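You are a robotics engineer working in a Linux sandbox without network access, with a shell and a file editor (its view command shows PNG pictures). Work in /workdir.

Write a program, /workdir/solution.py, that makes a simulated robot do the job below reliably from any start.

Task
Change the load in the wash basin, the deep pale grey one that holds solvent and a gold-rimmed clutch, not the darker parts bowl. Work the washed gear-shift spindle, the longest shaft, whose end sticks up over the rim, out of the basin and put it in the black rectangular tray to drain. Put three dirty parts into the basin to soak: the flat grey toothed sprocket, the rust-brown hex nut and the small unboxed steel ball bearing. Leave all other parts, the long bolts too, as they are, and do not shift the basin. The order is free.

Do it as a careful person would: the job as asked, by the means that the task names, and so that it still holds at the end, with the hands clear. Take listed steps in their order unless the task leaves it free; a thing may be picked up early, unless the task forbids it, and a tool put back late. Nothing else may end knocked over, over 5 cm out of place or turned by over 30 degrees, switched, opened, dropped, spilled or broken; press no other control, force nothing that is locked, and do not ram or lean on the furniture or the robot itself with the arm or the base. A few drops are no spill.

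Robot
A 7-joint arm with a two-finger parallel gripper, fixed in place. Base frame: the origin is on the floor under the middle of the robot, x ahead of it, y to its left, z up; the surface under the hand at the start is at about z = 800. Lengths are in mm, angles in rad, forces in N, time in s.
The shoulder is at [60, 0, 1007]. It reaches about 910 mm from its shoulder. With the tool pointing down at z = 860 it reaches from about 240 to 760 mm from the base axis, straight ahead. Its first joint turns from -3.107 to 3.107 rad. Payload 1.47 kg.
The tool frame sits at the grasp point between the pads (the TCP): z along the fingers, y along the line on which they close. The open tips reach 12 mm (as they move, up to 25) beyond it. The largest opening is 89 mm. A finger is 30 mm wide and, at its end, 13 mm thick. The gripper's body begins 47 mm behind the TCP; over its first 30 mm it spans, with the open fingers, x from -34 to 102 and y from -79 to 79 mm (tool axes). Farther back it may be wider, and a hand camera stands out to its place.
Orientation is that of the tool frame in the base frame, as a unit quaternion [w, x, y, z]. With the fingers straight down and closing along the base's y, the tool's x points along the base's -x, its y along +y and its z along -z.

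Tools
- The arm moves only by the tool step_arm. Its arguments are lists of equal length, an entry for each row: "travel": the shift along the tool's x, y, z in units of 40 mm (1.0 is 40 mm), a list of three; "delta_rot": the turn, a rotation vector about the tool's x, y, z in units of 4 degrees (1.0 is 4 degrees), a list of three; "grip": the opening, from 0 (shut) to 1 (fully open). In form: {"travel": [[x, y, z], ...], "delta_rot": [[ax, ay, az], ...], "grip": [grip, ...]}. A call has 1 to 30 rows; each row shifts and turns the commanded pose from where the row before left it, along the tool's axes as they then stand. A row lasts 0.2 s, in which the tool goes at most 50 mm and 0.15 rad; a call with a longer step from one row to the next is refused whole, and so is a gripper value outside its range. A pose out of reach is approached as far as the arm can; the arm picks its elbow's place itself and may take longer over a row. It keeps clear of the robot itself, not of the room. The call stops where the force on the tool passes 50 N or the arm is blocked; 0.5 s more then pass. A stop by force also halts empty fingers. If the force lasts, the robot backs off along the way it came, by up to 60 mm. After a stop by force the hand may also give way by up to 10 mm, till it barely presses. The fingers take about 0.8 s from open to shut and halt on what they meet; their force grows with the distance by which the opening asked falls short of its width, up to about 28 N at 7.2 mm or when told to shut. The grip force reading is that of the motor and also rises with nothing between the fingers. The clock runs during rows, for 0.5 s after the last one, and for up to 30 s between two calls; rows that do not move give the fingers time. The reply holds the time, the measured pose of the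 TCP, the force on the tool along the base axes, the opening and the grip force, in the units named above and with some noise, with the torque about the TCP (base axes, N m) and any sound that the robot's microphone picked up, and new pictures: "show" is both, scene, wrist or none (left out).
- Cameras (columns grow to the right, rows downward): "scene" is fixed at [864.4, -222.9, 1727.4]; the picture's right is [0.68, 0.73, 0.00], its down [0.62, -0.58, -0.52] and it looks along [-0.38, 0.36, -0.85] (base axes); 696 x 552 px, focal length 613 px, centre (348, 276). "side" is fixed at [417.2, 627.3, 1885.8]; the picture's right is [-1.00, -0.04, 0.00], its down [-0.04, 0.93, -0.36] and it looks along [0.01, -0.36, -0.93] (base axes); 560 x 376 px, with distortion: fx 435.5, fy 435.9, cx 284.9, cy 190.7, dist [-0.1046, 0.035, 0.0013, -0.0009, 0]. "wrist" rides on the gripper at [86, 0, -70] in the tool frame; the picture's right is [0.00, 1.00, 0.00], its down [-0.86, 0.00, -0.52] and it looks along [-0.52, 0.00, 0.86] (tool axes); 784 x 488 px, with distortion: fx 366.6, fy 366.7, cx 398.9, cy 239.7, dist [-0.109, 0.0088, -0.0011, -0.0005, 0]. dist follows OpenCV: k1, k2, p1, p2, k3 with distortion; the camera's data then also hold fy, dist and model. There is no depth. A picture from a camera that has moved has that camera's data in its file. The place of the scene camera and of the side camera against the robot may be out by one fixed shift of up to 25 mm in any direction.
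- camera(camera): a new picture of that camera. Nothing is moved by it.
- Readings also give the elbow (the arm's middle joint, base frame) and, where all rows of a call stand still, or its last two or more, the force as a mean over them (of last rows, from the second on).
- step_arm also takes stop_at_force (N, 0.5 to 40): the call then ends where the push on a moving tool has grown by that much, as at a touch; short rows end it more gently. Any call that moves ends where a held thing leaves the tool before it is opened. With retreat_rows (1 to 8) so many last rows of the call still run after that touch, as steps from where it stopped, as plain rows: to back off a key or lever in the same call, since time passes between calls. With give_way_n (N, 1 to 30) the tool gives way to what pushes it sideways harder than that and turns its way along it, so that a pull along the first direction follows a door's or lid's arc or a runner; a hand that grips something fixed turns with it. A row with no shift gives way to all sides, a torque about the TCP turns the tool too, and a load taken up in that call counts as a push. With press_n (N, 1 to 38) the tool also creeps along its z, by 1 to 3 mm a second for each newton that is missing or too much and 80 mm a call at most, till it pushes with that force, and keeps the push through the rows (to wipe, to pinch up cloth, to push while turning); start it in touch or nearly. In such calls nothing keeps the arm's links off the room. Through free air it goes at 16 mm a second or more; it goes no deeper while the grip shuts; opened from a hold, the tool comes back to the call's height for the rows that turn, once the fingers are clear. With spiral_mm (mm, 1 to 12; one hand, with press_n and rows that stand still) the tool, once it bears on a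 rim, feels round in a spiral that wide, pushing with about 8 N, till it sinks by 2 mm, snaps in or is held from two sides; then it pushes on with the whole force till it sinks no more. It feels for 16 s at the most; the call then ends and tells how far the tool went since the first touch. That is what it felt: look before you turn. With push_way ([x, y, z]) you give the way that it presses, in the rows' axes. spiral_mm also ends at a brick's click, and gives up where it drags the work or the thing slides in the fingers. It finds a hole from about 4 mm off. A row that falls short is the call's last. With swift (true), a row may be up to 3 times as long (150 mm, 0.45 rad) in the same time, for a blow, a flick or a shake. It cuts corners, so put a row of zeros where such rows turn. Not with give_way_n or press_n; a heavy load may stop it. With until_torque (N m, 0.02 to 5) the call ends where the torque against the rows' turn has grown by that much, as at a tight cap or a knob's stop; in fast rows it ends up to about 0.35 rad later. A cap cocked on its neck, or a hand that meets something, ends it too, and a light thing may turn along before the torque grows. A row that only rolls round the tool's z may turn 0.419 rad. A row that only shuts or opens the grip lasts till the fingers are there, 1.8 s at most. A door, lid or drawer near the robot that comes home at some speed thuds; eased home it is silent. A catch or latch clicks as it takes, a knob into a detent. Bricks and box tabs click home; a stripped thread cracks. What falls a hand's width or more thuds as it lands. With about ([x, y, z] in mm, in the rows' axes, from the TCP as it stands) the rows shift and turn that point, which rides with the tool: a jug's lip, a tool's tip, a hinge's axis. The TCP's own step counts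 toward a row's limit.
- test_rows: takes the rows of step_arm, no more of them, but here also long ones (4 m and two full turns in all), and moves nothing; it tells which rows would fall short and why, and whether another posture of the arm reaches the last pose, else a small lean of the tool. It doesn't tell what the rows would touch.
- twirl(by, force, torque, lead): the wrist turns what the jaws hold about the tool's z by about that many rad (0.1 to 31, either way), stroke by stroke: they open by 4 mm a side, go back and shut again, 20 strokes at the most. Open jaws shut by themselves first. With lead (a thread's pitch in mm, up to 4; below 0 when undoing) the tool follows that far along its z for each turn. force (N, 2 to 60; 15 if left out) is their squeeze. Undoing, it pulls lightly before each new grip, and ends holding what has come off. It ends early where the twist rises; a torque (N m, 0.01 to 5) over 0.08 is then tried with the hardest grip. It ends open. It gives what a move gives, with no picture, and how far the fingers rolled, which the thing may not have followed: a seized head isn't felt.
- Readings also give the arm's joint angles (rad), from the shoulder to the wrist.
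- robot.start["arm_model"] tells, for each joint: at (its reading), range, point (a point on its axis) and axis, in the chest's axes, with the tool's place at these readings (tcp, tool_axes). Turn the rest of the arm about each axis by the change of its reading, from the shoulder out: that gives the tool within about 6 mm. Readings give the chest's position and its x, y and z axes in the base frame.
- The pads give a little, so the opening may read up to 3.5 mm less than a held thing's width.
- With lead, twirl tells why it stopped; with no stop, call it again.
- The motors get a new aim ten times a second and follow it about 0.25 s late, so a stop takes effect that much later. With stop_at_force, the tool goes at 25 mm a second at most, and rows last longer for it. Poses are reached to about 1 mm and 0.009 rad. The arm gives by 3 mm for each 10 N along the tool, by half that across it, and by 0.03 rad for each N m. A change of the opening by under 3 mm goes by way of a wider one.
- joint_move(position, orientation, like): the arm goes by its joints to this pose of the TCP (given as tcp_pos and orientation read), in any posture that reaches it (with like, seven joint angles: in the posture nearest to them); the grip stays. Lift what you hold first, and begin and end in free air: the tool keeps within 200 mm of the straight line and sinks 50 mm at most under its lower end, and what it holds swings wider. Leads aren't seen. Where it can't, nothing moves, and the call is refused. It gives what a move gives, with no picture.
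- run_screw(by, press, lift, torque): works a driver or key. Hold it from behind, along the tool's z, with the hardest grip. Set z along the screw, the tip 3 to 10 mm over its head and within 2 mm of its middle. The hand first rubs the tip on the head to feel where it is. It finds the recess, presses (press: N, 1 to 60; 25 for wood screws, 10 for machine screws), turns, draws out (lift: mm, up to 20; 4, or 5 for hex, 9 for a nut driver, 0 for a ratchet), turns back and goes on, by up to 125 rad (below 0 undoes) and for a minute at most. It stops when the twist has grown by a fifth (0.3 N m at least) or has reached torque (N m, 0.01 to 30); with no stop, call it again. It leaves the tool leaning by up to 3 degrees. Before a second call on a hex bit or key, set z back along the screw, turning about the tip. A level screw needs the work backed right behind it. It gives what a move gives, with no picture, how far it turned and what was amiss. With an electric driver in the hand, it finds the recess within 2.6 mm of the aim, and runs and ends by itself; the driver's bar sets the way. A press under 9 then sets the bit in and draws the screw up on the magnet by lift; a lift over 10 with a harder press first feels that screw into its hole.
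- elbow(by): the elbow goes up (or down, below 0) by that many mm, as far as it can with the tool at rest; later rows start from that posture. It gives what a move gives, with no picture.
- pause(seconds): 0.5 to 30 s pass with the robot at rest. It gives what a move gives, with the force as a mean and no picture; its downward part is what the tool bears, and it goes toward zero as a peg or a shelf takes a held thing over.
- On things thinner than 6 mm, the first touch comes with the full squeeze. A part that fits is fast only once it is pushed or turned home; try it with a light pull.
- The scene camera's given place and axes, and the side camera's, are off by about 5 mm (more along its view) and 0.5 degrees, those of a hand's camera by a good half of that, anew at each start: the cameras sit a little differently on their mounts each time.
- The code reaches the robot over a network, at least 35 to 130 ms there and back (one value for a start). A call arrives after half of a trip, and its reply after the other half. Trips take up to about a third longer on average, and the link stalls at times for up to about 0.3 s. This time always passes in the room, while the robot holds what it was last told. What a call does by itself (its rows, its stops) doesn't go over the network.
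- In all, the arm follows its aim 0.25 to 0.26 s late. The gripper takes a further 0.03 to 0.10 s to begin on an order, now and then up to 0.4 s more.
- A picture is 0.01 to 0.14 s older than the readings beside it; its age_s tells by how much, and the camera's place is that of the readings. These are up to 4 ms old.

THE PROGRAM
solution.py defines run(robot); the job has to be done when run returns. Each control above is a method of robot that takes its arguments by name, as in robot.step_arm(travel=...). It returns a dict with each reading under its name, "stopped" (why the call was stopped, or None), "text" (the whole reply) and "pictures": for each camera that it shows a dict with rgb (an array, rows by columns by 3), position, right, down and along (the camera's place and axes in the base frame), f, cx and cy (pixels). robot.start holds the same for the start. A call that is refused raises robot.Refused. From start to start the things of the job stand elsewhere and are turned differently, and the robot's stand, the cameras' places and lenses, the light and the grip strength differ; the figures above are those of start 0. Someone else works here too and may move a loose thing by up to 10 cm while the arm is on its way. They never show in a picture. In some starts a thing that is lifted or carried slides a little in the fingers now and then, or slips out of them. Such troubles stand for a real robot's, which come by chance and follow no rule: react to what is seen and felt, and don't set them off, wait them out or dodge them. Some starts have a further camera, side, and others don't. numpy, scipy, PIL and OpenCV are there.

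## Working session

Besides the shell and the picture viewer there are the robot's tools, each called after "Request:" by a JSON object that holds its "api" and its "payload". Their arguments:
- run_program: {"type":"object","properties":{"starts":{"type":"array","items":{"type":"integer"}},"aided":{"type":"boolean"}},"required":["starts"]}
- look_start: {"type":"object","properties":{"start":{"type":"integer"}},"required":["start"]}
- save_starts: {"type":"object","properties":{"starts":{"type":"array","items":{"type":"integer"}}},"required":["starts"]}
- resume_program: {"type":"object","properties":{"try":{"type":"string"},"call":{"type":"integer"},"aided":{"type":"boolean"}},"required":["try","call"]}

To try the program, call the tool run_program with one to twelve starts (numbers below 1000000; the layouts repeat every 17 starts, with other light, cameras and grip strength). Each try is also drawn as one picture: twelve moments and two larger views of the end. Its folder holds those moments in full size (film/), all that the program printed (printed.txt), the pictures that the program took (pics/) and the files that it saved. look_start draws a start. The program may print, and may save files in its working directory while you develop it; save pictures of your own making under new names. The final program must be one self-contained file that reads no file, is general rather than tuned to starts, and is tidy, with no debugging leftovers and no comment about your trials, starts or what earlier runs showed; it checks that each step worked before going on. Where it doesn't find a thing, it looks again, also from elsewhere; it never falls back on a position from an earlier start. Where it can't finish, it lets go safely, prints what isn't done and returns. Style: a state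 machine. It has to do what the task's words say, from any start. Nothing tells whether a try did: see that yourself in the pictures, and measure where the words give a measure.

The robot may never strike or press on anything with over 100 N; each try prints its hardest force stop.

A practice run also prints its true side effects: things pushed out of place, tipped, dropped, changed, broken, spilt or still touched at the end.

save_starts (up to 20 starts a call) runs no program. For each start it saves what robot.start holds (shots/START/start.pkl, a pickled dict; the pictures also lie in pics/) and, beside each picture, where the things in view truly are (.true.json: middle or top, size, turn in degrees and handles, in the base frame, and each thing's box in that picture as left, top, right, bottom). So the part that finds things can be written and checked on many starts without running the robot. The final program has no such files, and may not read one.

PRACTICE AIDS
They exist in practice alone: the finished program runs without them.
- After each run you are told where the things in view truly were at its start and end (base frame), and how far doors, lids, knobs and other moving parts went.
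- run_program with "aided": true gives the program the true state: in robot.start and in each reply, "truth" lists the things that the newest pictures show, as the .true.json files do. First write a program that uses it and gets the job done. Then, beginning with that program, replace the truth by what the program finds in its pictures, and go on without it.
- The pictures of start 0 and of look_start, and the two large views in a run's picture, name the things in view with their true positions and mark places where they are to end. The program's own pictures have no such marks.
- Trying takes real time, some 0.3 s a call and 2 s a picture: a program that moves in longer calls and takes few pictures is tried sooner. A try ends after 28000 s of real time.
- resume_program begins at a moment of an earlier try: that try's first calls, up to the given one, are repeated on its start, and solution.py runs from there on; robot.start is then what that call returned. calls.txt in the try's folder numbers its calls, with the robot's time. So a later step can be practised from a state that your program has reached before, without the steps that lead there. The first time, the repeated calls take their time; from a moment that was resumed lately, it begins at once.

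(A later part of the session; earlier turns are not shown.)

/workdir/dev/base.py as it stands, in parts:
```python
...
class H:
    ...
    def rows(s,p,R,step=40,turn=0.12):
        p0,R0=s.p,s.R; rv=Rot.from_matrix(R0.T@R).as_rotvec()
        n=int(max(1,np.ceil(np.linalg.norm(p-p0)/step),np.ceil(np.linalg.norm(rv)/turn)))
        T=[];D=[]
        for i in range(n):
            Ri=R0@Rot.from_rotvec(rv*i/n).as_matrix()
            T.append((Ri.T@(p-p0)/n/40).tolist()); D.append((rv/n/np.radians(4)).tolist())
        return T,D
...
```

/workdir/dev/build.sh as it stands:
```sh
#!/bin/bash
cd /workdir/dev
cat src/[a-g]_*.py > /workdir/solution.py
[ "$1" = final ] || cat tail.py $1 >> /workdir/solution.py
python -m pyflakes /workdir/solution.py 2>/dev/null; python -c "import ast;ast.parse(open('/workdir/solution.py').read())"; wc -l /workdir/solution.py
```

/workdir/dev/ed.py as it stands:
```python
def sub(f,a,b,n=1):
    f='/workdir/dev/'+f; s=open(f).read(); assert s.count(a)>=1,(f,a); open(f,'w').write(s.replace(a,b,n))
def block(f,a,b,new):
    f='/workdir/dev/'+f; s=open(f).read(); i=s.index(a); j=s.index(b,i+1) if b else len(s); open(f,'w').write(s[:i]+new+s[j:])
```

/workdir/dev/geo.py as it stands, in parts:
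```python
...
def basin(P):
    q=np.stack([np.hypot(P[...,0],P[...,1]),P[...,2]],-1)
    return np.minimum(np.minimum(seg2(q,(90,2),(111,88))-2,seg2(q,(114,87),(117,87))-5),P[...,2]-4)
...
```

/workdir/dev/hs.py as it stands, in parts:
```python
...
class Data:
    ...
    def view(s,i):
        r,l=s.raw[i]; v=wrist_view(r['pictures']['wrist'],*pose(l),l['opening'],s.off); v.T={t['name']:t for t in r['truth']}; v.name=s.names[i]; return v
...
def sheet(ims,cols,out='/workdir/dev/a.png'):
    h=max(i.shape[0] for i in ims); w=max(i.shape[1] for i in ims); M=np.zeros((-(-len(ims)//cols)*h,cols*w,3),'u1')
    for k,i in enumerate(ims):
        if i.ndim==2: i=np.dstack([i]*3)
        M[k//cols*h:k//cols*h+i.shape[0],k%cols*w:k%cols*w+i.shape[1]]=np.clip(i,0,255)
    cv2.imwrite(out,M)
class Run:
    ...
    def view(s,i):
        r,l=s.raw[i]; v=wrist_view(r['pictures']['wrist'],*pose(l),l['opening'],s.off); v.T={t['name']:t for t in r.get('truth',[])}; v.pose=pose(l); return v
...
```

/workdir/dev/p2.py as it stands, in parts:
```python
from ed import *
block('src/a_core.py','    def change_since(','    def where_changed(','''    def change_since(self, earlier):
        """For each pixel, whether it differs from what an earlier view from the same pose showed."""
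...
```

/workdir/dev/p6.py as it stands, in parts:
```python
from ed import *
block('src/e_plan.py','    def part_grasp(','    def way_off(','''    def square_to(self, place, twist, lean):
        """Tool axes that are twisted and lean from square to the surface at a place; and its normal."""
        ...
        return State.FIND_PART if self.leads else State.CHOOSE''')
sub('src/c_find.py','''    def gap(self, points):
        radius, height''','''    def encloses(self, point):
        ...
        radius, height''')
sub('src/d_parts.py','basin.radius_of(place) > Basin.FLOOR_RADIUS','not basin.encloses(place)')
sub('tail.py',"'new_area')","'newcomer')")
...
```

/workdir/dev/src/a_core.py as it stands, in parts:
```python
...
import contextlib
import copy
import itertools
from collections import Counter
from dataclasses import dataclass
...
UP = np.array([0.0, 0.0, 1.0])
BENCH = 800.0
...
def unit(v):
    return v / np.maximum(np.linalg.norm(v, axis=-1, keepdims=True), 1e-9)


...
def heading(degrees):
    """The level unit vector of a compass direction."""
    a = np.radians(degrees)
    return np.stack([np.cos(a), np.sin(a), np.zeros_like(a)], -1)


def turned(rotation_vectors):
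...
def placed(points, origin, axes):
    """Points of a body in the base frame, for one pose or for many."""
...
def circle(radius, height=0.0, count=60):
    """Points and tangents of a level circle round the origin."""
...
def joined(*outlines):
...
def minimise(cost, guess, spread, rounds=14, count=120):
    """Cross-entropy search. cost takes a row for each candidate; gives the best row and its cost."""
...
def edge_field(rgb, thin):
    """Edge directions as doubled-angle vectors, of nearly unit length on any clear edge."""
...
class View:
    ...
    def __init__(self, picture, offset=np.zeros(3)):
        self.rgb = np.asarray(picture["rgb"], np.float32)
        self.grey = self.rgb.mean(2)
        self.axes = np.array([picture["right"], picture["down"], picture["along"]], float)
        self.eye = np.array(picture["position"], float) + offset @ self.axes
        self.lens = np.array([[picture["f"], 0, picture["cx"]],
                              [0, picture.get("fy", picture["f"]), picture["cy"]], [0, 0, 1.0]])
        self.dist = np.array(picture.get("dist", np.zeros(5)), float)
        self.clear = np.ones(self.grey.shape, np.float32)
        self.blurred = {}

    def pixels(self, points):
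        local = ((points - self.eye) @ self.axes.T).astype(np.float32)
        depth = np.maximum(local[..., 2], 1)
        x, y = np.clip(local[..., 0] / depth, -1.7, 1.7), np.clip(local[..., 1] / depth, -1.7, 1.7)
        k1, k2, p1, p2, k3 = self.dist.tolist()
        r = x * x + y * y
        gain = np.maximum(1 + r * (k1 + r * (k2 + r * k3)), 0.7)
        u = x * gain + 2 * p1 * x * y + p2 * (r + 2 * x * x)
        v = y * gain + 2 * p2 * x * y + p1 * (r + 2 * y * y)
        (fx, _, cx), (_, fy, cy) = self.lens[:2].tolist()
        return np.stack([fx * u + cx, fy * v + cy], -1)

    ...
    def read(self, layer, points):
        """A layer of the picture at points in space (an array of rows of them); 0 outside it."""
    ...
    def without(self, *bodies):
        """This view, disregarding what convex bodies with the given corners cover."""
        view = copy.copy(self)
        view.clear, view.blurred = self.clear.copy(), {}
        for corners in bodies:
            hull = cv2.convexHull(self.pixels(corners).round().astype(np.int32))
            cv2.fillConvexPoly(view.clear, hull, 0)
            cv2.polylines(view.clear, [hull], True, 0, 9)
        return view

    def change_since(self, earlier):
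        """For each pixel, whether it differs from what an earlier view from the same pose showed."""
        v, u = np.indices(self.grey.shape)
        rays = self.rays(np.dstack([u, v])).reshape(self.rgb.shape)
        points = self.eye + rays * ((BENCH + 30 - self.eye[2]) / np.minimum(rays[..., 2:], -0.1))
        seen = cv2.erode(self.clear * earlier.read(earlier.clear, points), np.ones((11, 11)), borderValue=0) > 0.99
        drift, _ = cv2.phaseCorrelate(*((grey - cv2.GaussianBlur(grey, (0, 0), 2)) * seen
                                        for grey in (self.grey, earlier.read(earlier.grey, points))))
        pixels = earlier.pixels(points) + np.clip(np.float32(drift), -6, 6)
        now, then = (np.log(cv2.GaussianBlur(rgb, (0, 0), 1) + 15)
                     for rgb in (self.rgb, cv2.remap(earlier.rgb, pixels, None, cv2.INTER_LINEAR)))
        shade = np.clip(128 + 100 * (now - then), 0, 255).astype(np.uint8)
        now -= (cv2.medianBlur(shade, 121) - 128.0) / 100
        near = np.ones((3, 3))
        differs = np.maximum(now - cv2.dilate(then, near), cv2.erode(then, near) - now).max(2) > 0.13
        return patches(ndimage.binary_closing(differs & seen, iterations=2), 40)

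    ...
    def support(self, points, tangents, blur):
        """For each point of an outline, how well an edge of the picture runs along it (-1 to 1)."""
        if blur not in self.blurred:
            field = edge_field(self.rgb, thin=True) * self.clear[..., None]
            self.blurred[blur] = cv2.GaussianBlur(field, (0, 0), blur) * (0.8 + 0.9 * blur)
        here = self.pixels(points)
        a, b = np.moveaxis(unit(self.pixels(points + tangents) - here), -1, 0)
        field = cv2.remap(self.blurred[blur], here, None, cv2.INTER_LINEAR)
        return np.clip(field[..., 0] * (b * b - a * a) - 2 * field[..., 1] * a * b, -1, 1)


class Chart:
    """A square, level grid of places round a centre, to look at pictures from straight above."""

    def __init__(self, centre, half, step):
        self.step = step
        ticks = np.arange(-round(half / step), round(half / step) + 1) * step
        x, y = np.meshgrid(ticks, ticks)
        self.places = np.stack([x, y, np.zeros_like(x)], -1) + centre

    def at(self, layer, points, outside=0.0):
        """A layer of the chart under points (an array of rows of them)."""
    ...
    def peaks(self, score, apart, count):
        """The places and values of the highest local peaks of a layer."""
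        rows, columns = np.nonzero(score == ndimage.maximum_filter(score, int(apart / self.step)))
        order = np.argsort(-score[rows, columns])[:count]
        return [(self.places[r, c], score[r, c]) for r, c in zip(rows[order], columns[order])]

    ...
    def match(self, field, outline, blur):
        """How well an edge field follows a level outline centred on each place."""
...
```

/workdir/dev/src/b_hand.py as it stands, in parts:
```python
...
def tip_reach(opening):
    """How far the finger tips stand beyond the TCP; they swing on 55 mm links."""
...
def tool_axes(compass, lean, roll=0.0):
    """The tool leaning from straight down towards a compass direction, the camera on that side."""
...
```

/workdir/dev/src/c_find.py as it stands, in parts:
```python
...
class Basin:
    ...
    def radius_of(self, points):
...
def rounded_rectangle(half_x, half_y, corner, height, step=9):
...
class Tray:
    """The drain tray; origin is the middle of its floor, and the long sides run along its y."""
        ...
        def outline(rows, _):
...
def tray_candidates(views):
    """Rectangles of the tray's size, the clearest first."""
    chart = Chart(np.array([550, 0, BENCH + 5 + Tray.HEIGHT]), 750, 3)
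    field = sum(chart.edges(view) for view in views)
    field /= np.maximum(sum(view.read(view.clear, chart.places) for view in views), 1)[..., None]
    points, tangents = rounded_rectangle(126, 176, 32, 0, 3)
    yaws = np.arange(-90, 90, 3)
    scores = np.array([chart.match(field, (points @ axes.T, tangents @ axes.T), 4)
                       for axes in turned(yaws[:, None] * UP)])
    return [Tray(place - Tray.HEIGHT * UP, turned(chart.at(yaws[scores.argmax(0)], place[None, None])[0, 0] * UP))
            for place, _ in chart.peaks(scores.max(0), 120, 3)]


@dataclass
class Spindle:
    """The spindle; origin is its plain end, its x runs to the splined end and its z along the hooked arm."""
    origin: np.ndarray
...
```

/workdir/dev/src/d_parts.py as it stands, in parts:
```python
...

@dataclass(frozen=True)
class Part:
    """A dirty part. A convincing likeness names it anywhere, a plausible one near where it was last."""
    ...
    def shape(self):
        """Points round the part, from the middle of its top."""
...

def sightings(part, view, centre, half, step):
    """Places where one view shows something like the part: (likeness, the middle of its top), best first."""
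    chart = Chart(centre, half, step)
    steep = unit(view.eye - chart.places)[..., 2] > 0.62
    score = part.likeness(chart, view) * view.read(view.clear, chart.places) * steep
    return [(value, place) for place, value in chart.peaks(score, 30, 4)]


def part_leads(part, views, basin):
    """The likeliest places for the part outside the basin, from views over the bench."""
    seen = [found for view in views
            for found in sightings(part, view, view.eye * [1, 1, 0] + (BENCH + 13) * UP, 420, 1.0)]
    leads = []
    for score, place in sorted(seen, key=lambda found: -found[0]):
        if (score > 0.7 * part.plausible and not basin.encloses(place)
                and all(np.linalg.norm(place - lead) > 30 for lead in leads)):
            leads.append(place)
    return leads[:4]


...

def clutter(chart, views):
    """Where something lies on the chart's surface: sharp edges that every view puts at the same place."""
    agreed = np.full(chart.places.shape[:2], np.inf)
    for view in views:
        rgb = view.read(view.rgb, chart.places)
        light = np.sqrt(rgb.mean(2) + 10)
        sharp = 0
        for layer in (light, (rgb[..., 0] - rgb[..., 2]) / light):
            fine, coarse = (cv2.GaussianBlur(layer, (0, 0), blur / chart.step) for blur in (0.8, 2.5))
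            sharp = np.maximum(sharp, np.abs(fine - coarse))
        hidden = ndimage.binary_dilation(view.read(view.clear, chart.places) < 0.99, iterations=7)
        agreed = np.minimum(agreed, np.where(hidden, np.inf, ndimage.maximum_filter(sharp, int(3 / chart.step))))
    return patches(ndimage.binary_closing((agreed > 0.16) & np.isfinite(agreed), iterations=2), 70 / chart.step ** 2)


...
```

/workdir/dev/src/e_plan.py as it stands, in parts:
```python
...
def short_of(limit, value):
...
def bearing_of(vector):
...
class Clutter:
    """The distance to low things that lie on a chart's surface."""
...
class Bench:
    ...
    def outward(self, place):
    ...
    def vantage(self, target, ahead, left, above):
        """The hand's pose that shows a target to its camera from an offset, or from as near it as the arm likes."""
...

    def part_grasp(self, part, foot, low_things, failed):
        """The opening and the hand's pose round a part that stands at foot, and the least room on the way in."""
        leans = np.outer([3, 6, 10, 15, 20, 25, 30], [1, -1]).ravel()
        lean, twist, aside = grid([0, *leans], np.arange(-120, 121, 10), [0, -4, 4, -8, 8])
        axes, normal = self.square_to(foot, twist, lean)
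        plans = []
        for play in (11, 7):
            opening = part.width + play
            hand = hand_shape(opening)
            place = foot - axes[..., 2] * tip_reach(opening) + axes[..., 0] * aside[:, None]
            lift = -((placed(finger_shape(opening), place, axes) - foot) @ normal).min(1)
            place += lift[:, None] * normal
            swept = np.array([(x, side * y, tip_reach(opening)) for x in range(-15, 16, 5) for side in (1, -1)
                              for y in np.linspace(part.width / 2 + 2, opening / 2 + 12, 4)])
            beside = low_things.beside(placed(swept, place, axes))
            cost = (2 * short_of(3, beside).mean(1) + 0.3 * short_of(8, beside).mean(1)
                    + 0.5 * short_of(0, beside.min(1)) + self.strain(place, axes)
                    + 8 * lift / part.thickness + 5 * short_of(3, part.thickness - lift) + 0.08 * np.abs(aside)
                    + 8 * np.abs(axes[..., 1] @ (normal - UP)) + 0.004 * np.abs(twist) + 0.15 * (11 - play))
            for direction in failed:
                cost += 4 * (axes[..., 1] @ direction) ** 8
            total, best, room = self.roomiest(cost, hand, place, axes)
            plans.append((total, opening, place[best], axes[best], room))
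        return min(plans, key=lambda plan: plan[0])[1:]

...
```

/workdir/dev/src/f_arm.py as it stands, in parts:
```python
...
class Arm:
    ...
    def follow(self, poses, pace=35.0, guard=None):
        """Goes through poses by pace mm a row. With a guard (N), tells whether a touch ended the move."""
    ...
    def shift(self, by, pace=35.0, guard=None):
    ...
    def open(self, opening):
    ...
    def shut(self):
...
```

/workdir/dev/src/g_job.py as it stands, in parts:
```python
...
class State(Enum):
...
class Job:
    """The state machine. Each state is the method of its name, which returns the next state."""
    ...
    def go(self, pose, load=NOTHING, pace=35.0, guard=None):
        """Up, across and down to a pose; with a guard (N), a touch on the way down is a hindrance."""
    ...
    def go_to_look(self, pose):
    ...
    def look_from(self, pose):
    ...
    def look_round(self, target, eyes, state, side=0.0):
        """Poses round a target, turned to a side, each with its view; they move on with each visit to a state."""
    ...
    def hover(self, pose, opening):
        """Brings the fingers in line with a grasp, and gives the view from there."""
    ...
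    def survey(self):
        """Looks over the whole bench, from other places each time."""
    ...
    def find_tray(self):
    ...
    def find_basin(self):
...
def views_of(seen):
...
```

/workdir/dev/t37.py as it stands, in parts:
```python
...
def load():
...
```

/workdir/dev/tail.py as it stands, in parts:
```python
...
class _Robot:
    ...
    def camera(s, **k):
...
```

View /workdir/runs/016_start39/film.png

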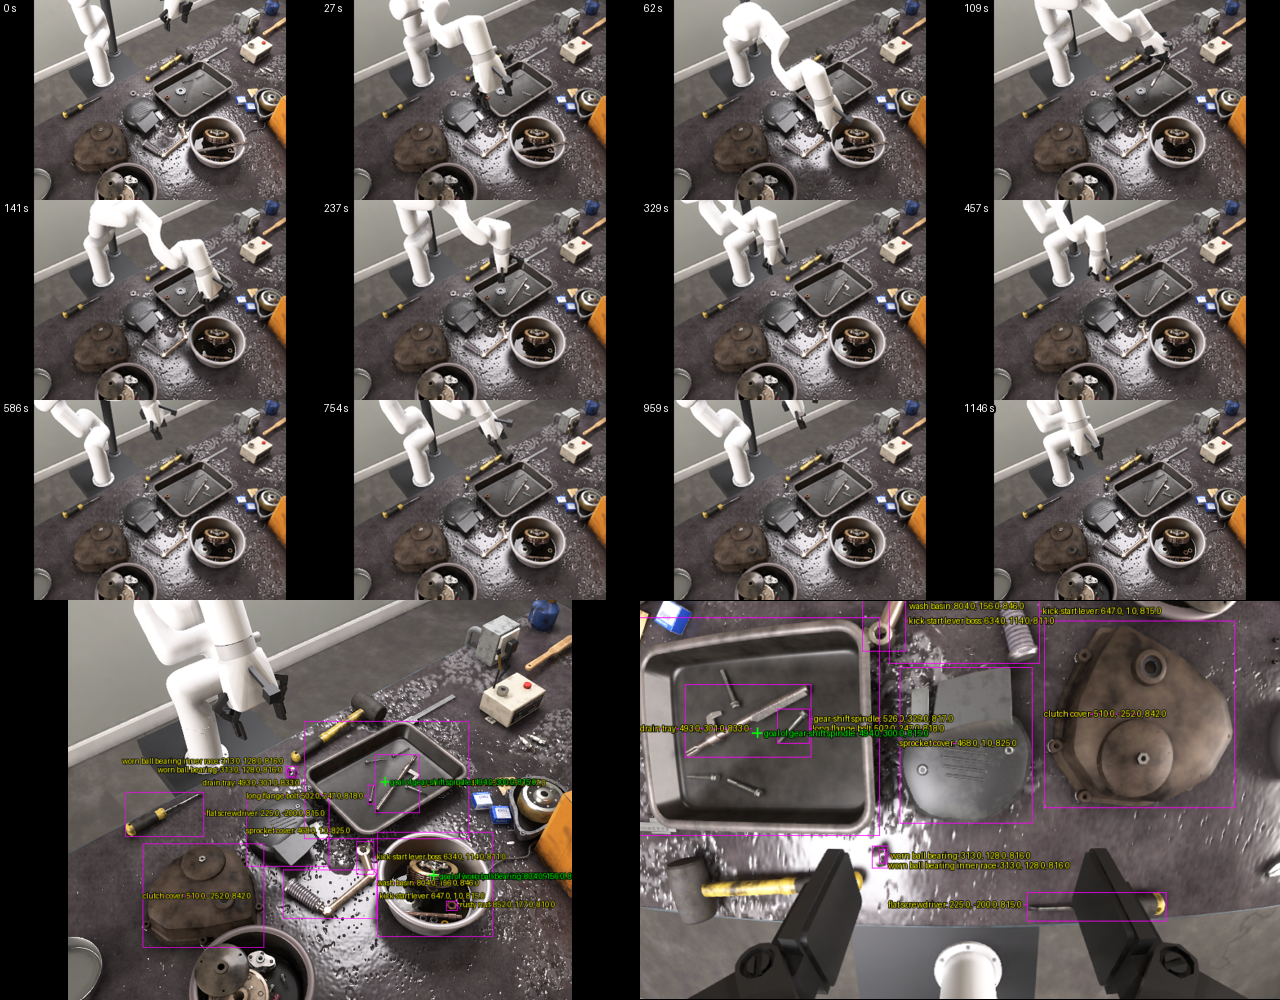

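View /workdir/dev/a.png

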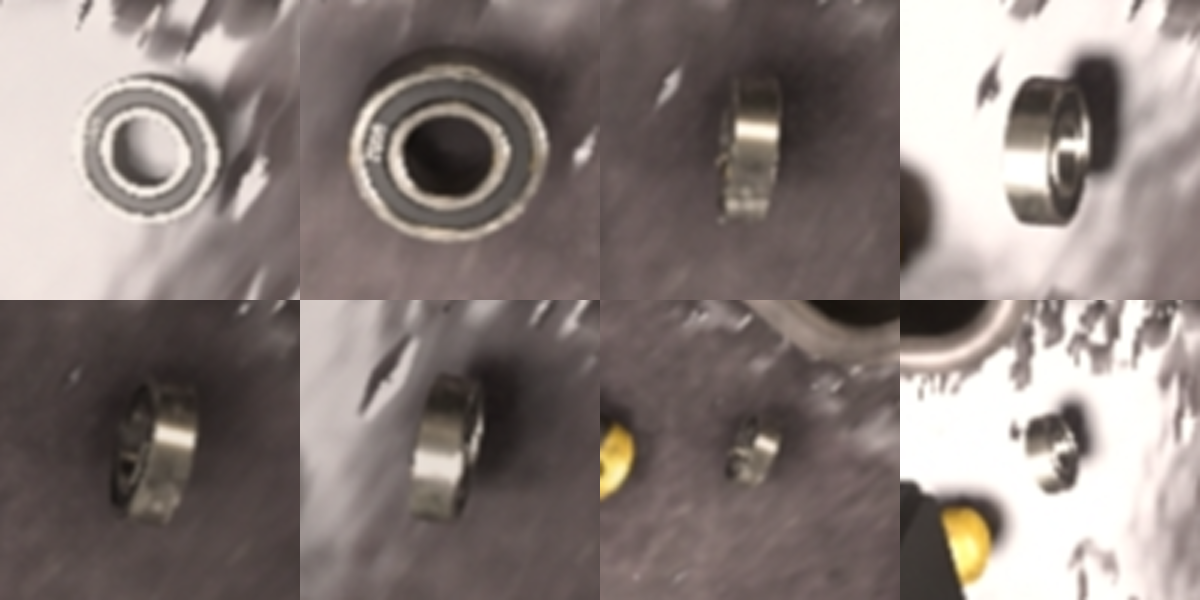

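```bash
cd /workdir/dev; python - <<'E'
from ed import *
f='src/a_core.py'
sub(f,'import copy\n','import copy\nimport functools\n')
sub(f,'''        self.rgb = np.asarray(picture["rgb"], np.float32)
        self.grey = self.rgb.mean(2)
''','''        self.picture = np.asarray(picture["rgb"])
''')
sub(f,'''        self.clear = np.ones(self.grey.shape, np.float32)
        self.blurred = {}

''','''        self.clear = np.ones(self.picture.shape[:2], np.float32)

    @property
    def rgb(self):
        return self.picture.astype(np.float32)

    @property
    def grey(self):
        return cv2.transform(self.rgb, np.full((1, 3), 1 / 3))

''')
sub(f,'''        local = ((points - self.eye) @ self.axes.T).astype(np.float32)
''','''        local = np.subtract(points, self.eye, dtype=np.float32) @ self.axes.T.astype(np.float32)
''')
sub(f,"        view.clear, view.blurred = self.clear.copy(), {}\n","        view.clear = self.clear.copy()\n")
sub(f,'''        v, u = np.indices(self.grey.shape)
        rays = self.rays(np.dstack([u, v])).reshape(self.rgb.shape)
        points = self.eye + rays * ((BENCH + 30 - self.eye[2]) / np.minimum(rays[..., 2:], -0.1))
''','''        points = self.rays(np.dstack(np.indices(self.clear.shape)[::-1])).reshape(self.picture.shape)
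        points *= (BENCH + 30 - self.eye[2]) / np.minimum(points[..., 2:], -0.1)
        points += self.eye
''')
sub(f,'''        if blur not in self.blurred:
            field = edge_field(self.rgb, thin=True) * self.clear[..., None]
            self.blurred[blur] = cv2.GaussianBlur(field, (0, 0), blur) * (0.8 + 0.9 * blur)
''','')
sub(f,"cv2.remap(self.blurred[blur], here","cv2.remap(blurred_edges(self, blur), here")
sub(f,'''class Chart:''','''@functools.lru_cache(maxsize=8)
def blurred_edges(view, blur):
    field = edge_field(view.rgb, thin=True) * view.clear[..., None]
    return cv2.GaussianBlur(field, (0, 0), blur) * (0.8 + 0.9 * blur)


class Chart:''')
sub(f,"        self.places = np.stack([x, y, np.zeros_like(x)], -1) + centre\n","        self.places = (np.stack([x, y, np.zeros_like(x)], -1) + centre).astype(np.float32)\n")
sub(f,"[(self.places[r, c], score[r, c]) for","[(self.places[r, c].astype(float), score[r, c]) for")
f='src/c_find.py'
block(f,'''    points, tangents = rounded_rectangle(126''','''@dataclass
class Spindle''','''    points, tangents = rounded_rectangle(126, 176, 32, 0, 3)
    best, best_yaw = np.zeros((2, *field.shape[:2]))
    for yaw in range(-90, 90, 3):
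        axes = turned(yaw * UP)
        score = chart.match(field, (points @ axes.T, tangents @ axes.T), 4)
        best, best_yaw = np.maximum(best, score), np.where(score > best, yaw, best_yaw)
    return [Tray(place - Tray.HEIGHT * UP, turned(chart.at(best_yaw, place[None, None])[0, 0] * UP))
            for place, _ in chart.peaks(best, 120, 3)]


''')
f='src/d_parts.py'
sub(f,'''    seen = [found for view in views
            for found in sightings(part, view, view.eye * [1, 1, 0] + (BENCH + 13) * UP, 420, 1.0)]
''','''    seen = [found for view in views for x, y in itertools.product((-200, 200), repeat=2)
            for found in sightings(part, view, view.eye * [1, 1, 0] + [x, y, BENCH + 13], 200, 1.0)]
''')
block(f,'def sightings','def part_leads','''def sightings(part, view, centre, half, step):
    """Places where one view shows something like the part: (likeness, the middle of its top), best first."""
    chart = Chart(centre, half + part.width / 2, step)
    steep = unit(view.eye - chart.places)[..., 2] > 0.62
    inside = np.abs(chart.places - centre).max(-1) <= half
    score = part.likeness(chart, view) * view.read(view.clear, chart.places) * (steep & inside)
    return [(value, place) for place, value in chart.peaks(score, 30, 4)]


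''')
E
python t50.py; python - <<'E'
import sys; sys.path.insert(0,'/workdir/dev')
from hs import *
R=Run('016_start37'); ims=[]; print(R.raw[0][0]['pictures']['wrist']['rgb'].dtype)
import re
for i,c in ((23,(451,304,812)),(24,(451,304,812)),(25,(451,304,812)),(26,(451,304,812))):
    v=R.view(i); ch=Chart(np.array(c)+3*UP,40,.2); ims.append(v.read(v.rgb,ch.places)[::-1,:,::-1]*1.5)
sheet(ims,4)
E
```

```text
import peak 81 now 81 t 1.4
offset peak 106 now 97 t 1.7
views peak 109 now 109 t 1.7
basins peak 142 now 128 t 3.5
trays peak 142 now 113 t 7.5
tray peak 179 now 153 t 10.0
basin peak 188 now 176 t 11.9
spindle peak 211 now 199 t 18.3
grasp peak 211 now 200 t 26.9
berth peak 228 now 205 t 29.5
changes peak 228 now 192 t 31.3
check peak 228 now 213 t 37.3
leads peak 228 now 213 t 49.3
(np.float32(0.70163155), array([450.40670595, 302.92378137, 815.        ]))
locate peak 228 now 213 t 51.7
locate wide peak 228 now 193 t 63.2
part grasp peak 228 now 193 t 63.8
soak peak 239 now 213 t 72.4
newcomer peak 239 now 213 t 75.1
uint8
```

View /workdir/dev/a.png

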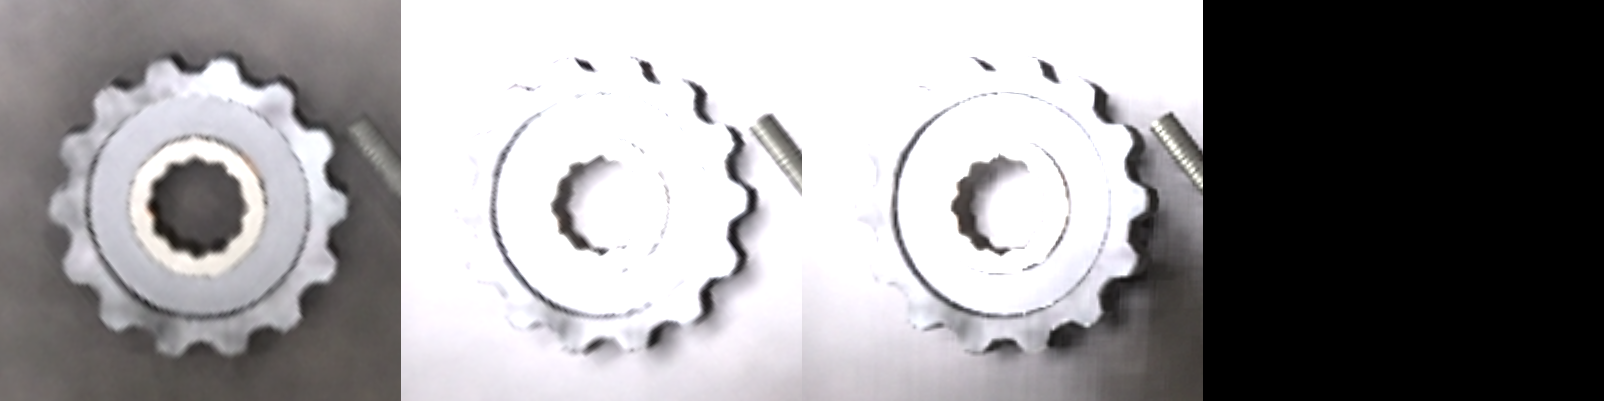

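```bash
cd /workdir/dev; cat f1.py; python - <<'E'
import pickle
r,l=pickle.load(open('/workdir/runs/014_start12/040_wrist.pkl','rb'))
for t in r['truth']:
    if t['name'] in('front sprocket','rusty nut','worn ball bearing'): print(t)
E
grep -h "TRUE \(front\|worn\|rusty\)" ../runs/01[0124]*/log.txt | awk '{ if ($NF>8 && $NF<172) print }' | sort | uniq | head -40
```

```text
import zlib
_done = set()
def FAULT(s, k):
    key = zlib.crc32(str(s.start['tcp_pos'] + s.start['joint angles'] + s.start['wrist_force']).encode())
    rnd = np.random.default_rng([key, len(_done), 1])
    state, item = _NOW
    n = len(k['grip'])
    if item in _done or k['grip'][0] > 0 or n < 5: return None
    early = rnd.uniform() < 0.4
    if state == 'LAY_SPINDLE' and n > 11:
        _done.add(item); return int(n * rnd.uniform(0.25, 0.7))
    if state == 'CARRY_PART' and (early or n > 11):
        _done.add(item); return max(1, int(n * rnd.uniform(0.05, 0.75))) if n > 11 else n - 3
{'name': 'front sprocket', 'centre': [469.0, 472.0, 811.0], 'size': [60.0, 60.0, 7.0], 'yaw': 180.0, 'tilt': 1, 'foot_top_z': [807.0, 815.0]}
{'name': 'rusty nut', 'centre': [459.0, 388.0, 814.0], 'size': [23.0, 23.0, 12.0], 'yaw': 180.0, 'tilt': 1, 'foot_top_z': [808.0, 821.0]}
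{'name': 'worn ball bearing', 'centre': [285.0, -45.0, 804.0], 'size': [32.0, 32.0, 9.0], 'yaw': -144.0, 'tilt': 0, 'foot_top_z': [800.0, 809.0]}
        TRUE front sprocket [489.0, 349.0, 823.0] -148.0 13
        TRUE front sprocket [495.0, 353.0, 823.0] -148.0 9
        TRUE front sprocket [540.0, 229.0, 825.0] -41.0 170
        TRUE front sprocket [544.0, 231.0, 825.0] -40.0 171
        TRUE front sprocket [558.0, 248.0, 826.0] -43.0 168
        TRUE front sprocket [602.0, 262.0, 844.0] -122.0 63
        TRUE front sprocket [682.0, 282.0, 815.0] -124.0 158
        TRUE front sprocket [684.0, 285.0, 830.0] -128.0 90
        TRUE front sprocket [702.0, 326.0, 933.0] -97.0 15
        TRUE front sprocket [762.0, 148.0, 931.0] -104.0 9
        TRUE front sprocket [763.0, 97.0, 933.0] -106.0 11
        TRUE front sprocket [766.0, 93.0, 930.0] -163.0 13
        TRUE front sprocket [767.0, 97.0, 930.0] -114.0 12
        TRUE rusty nut [515.0, 312.0, 826.0] -80.0 90
        TRUE rusty nut [697.0, 218.0, 811.0] 0.0 90
        TRUE rusty nut [728.0, 182.0, 932.0] 118.0 10
        TRUE rusty nut [730.0, 182.0, 932.0] 104.0 13
        TRUE rusty nut [731.0, 179.0, 924.0] -153.0 14
        TRUE rusty nut [738.0, 266.0, 847.0] -136.0 101
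        TRUE rusty nut [739.0, 170.0, 940.0] 41.0 99
        TRUE rusty nut [781.0, 151.0, 930.0] -2.0 9
        TRUE rusty nut [789.0, 148.0, 921.0] -26.0 26
        TRUE rusty nut [799.0, 157.0, 937.0] 36.0 13
        TRUE rusty nut [800.0, 110.0, 944.0] 19.0 13
        TRUE rusty nut [840.0, 203.0, 944.0] -148.0 116
        TRUE rusty nut [848.0, 221.0, 944.0] 61.0 35
        TRUE rusty nut [860.0, 203.0, 815.0] -70.0 90
        TRUE rusty nut [863.0, 118.0, 937.0] 56.0 32
        TRUE rusty nut [877.0, 123.0, 816.0] 140.0 128
        TRUE worn ball bearing [668.0, 162.0, 816.0] 25.0 56
        TRUE worn ball bearing [767.0, 146.0, 936.0] 143.0 18
        TRUE worn ball bearing [773.0, 193.0, 924.0] 164.0 9
        TRUE worn ball bearing [777.0, 143.0, 924.0] -53.0 162
        TRUE worn ball bearing [782.0, 143.0, 814.0] -63.0 159
        TRUE worn ball bearing [853.0, 172.0, 926.0] 95.0 156
        TRUE worn ball bearing [855.0, 221.0, 926.0] -158.0 35
        TRUE worn ball bearing [855.0, 229.0, 813.0] -155.0 17
        TRUE worn ball bearing [857.0, 220.0, 926.0] -42.0 36
        TRUE worn ball bearing [860.0, 175.0, 948.0] 7.0 38
        TRUE worn ball bearing [863.0, 219.0, 926.0] -132.0 41
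```

```bash
cd /workdir/dev; python - <<'E'
from ed import *
f='src/d_parts.py'
block(f,'@dataclass(frozen=True)\nclass Part','def sightings','''def toothed(root, tip, teeth):
    """Points and tangents of a level, toothed outline."""
    angles = np.arange(4 * teeth + 1) * 90 / teeth
    corners = np.resize([root, root, tip, tip], len(angles))[:, None] * heading(angles)
    return (corners[1:] + corners[:-1]) / 2, unit(np.diff(corners, axis=0))


def face_rings(*radii):
    return joined(*[circle(radius, 0, 16) for radius in radii])


@dataclass(frozen=True, eq=False)
class Part:
    """A dirty part. A convincing likeness names it anywhere, a plausible one near where it was last."""
    name: str
    width: float
    thickness: float
    narrowest: float
    likeness: object
    convincing: float
    plausible: float
    rim: tuple
    face: tuple

    def shape(self, axis):
        """Points round the part, from its centre."""
        points = np.vstack([circle(self.width / 2, side * self.thickness / 2, 12)[0] for side in (1, -1)])
        return Rotation.align_vectors([axis], [UP])[0].apply(points)


PARTS = (Part("sprocket", 60.0, 7.0, 50.0, sprocket_likeness, 0.42, 0.33, toothed(26, 29.7, 14), face_rings(9.5, 13.5, 22)),
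         Part("ball bearing", 32.0, 9.0, 26.0, bearing_likeness, 0.62, 0.58, circle(16, 0, 24), face_rings(7.3, 9.8, 13.7)),
         Part("hex nut", 23.0, 12.0, 9.0, nut_likeness, 0.62, 0.42, circle(10.5, 0, 24), face_rings(5.5)))


''')
sub(f,'def clutter(chart','''def pose_scores(part, views, centres, axes, blur):
    """How well the views show the edges of the part in each of some poses."""
    total = weight = 0
    for view in views:
        toward = (unit(view.eye - centres)[:, None] @ axes)[:, 0]
        to_face = np.sign(toward[:, 2:]) * part.thickness / 2 * axes[..., 2]
        for (points, tangents), side, seen in ((part.rim, 1, np.ones((len(axes), 1))),
                                               (part.rim, -1, np.clip(3 * toward @ unit(part.rim[0]).T, 0, 1)),
                                               (part.face, 1, np.abs(toward[:, 2:]))):
            support = view.support(placed(points, centres + side * to_face, axes), tangents @ np.swapaxes(axes, 1, 2), blur)
            total += (support * seen).sum(1)
            weight += np.broadcast_to(seen, support.shape).sum(1)
    return total / weight


def fallen_part(part, views, foot, half):
    """The part in any pose over a place of the surface: how well it fits, its centre and its upward axis."""
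    def poses(rows):
        axes = turned(rows[:, 3:] * [1, 1, 0]) @ turned(rows[:, 3:] * UP)
        upright = np.abs(axes[:, 2, 2])
        height = np.abs(rows[:, 2]) + (part.thickness * upright + part.width * np.sqrt(1 - upright.clip(max=1) ** 2)) / 2
        return foot + np.column_stack([rows[:, :2], height]), axes

    def cost(blur):
        return lambda rows: -pose_scores(part, views, *poses(rows), blur)

    tried = np.random.default_rng(0).uniform([-half, -half, 0, -90, -90, 0], [half, half, 20, 90, 90, 360], (20000, 6))
    costs = np.concatenate([cost(3.0)(rows) for rows in np.array_split(tried, 40)])
    fits = [(row, 0) for row in tried[np.argsort(costs)[:16]]]
    for blur, spread in ((2.0, 1.0), (1.0, 0.3)):
        fits = [minimise(cost(blur), row, spread * np.array([2, 2, 3, 10, 10, 10]), 8, 70) for row, _ in fits]
    row, misfit = min(fits, key=lambda fit: fit[1])
    centre, axes = (x[0] for x in poses(row[None]))
    return -misfit, centre, axes[:, 2] * np.sign(axes[2, 2])


def clutter(chart''')
f='src/e_plan.py'
sub(f,'def part_grasp(self, part, foot, low_things, failed):','def part_grasp(self, part, foot, axis, low_things, failed):')
sub(f,'''+ 8 * np.abs(axes[..., 1] @ (normal - UP)) + 0.004''','''+ 8 * np.abs(axes[..., 1] @ (normal - UP)) + 30 * short_of(np.abs(axes[..., 1] @ axis), 0.12)
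                    + 0.004''')
E
cat > p8.py <<'E'
import zlib
def run(robot):
    rb=_Robot(robot); job=Job(rb); arm=job.arm; b=job.bench
    rnd=np.random.default_rng(zlib.crc32(str(robot.start['tcp_pos']+robot.start['joint angles']+robot.start['wrist_force']).encode()))
    job.survey(); job.find_tray(); job.find_basin()
    names={'sprocket':'front sprocket','ball bearing':'worn ball bearing'}
    known={}
    def truth(part):
        for cam in ('scene','wrist'):
            for t in robot.camera(camera=cam)['truth']:
                if t['name']==names[part.name]: return t
    EYES=np.array([(70,50,230),(70,-50,230),(-10,-140,220),(-70,0,230),(-10,140,220),(150,0,220)])
    cases=[]
    for part in PARTS[:2]:
      try:
        for k in range(6):
            t=truth(part)
            if t is None:
                job.look_from(b.vantage(last,70,0,300)); t=truth(part)
                if t is None: print('lost'); break
            c=np.array(t['centre']); near=c+np.r_[rnd.normal(0,6,2),0]; near[2]=b.support(near)+part.thickness
            tilt=min(t['tilt'],180-t['tilt']); axis=UP
            print(part.name,k,c,tilt,flush=True)
            if k and tilt>6:
                side = bearing_of(near - b.basin.origin) - b.outward(near) if b.basin.radius_of(near) < 190 else 0.0
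                job.visits[State.FIND_PART]=1; n0=rb.n
                V=views_of(job.look_round(near,EYES,State.FIND_PART,side))
                cases.append((part.name,n0,t,near,b.support(near))); pickle.dump(cases,open('cases.pk','wb'))
                A=Rotation.from_euler('ZYZ',[(a,tilt,s) for a in range(0,360,5) for s in range(0,26,4)],degrees=True).as_matrix()
                s=pose_scores(part,V,np.tile(c,(len(A),1)),A,1.5); axis=A[s.argmax()][:,2]; print('   ',s.max(),axis)
            if k==5: break
            foot=c*[1,1,0]+max(b.support(c),c[2]-part.thickness/2-8)*UP
            ch=b.chart(c,75); op,place,axes,room=b.part_grasp(part,foot,axis,Clutter(ch,np.zeros(ch.places.shape[:2],bool)),[])
            if room<1: print('no room',room); break
            job.hover((place,axes),op)
            if not arm.follow([(place - 7 * axes[:, 2], axes)], 5, guard=3): arm.follow([(place + 6 * axes[:, 2], axes)], 1.5, guard=2.5)
            arm.shift((tip_reach(op) - tip_reach(part.width)) * axes[:, 2],5); arm.shut(); print('    op',arm.opening); ok=arm.holding; arm.holding=False
            arm.follow([(place-90*axes[:,2],axes)],15)
            if not ok: continue
            T=b.tray.origin
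            if part.name=='sprocket':
                u=rnd.uniform()
                last=T+([rnd.choice([-1,1])*rnd.uniform(92,112),rnd.uniform(-120,60),0] if u<.5 else [rnd.uniform(-70,70),-rnd.uniform(142,160),0] if u<.75 else [rnd.uniform(-20,20),rnd.uniform(-60,-40),0])
                lean=rnd.uniform(-10,10); h=890
            else:
                u=rnd.uniform(); lean=rnd.uniform(35,60); h=rnd.uniform(860,900)
                last=T+([rnd.uniform(-190,-160),rnd.uniform(-300,-180),0] if u<.5 else [rnd.uniform(-60,90),rnd.uniform(-120,0),0] if u<.8 else [rnd.uniform(140,170),rnd.uniform(-330,-220),0])
                if u<.5: lean=-rnd.uniform(35,55)
            job.go((last*[1,1,0]+(h+25)*UP,tool_axes(b.outward(last)+rnd.uniform(-40,40),lean)),pace=30)
            arm.open(part.width+12); arm.shift(50*UP); job.go_to_look(b.vantage(last,70,0,300))
      except Exception: print(traceback.format_exc()[-300:])
E
./build.sh p8.py
```

```text
1912 /workdir/solution.py
```

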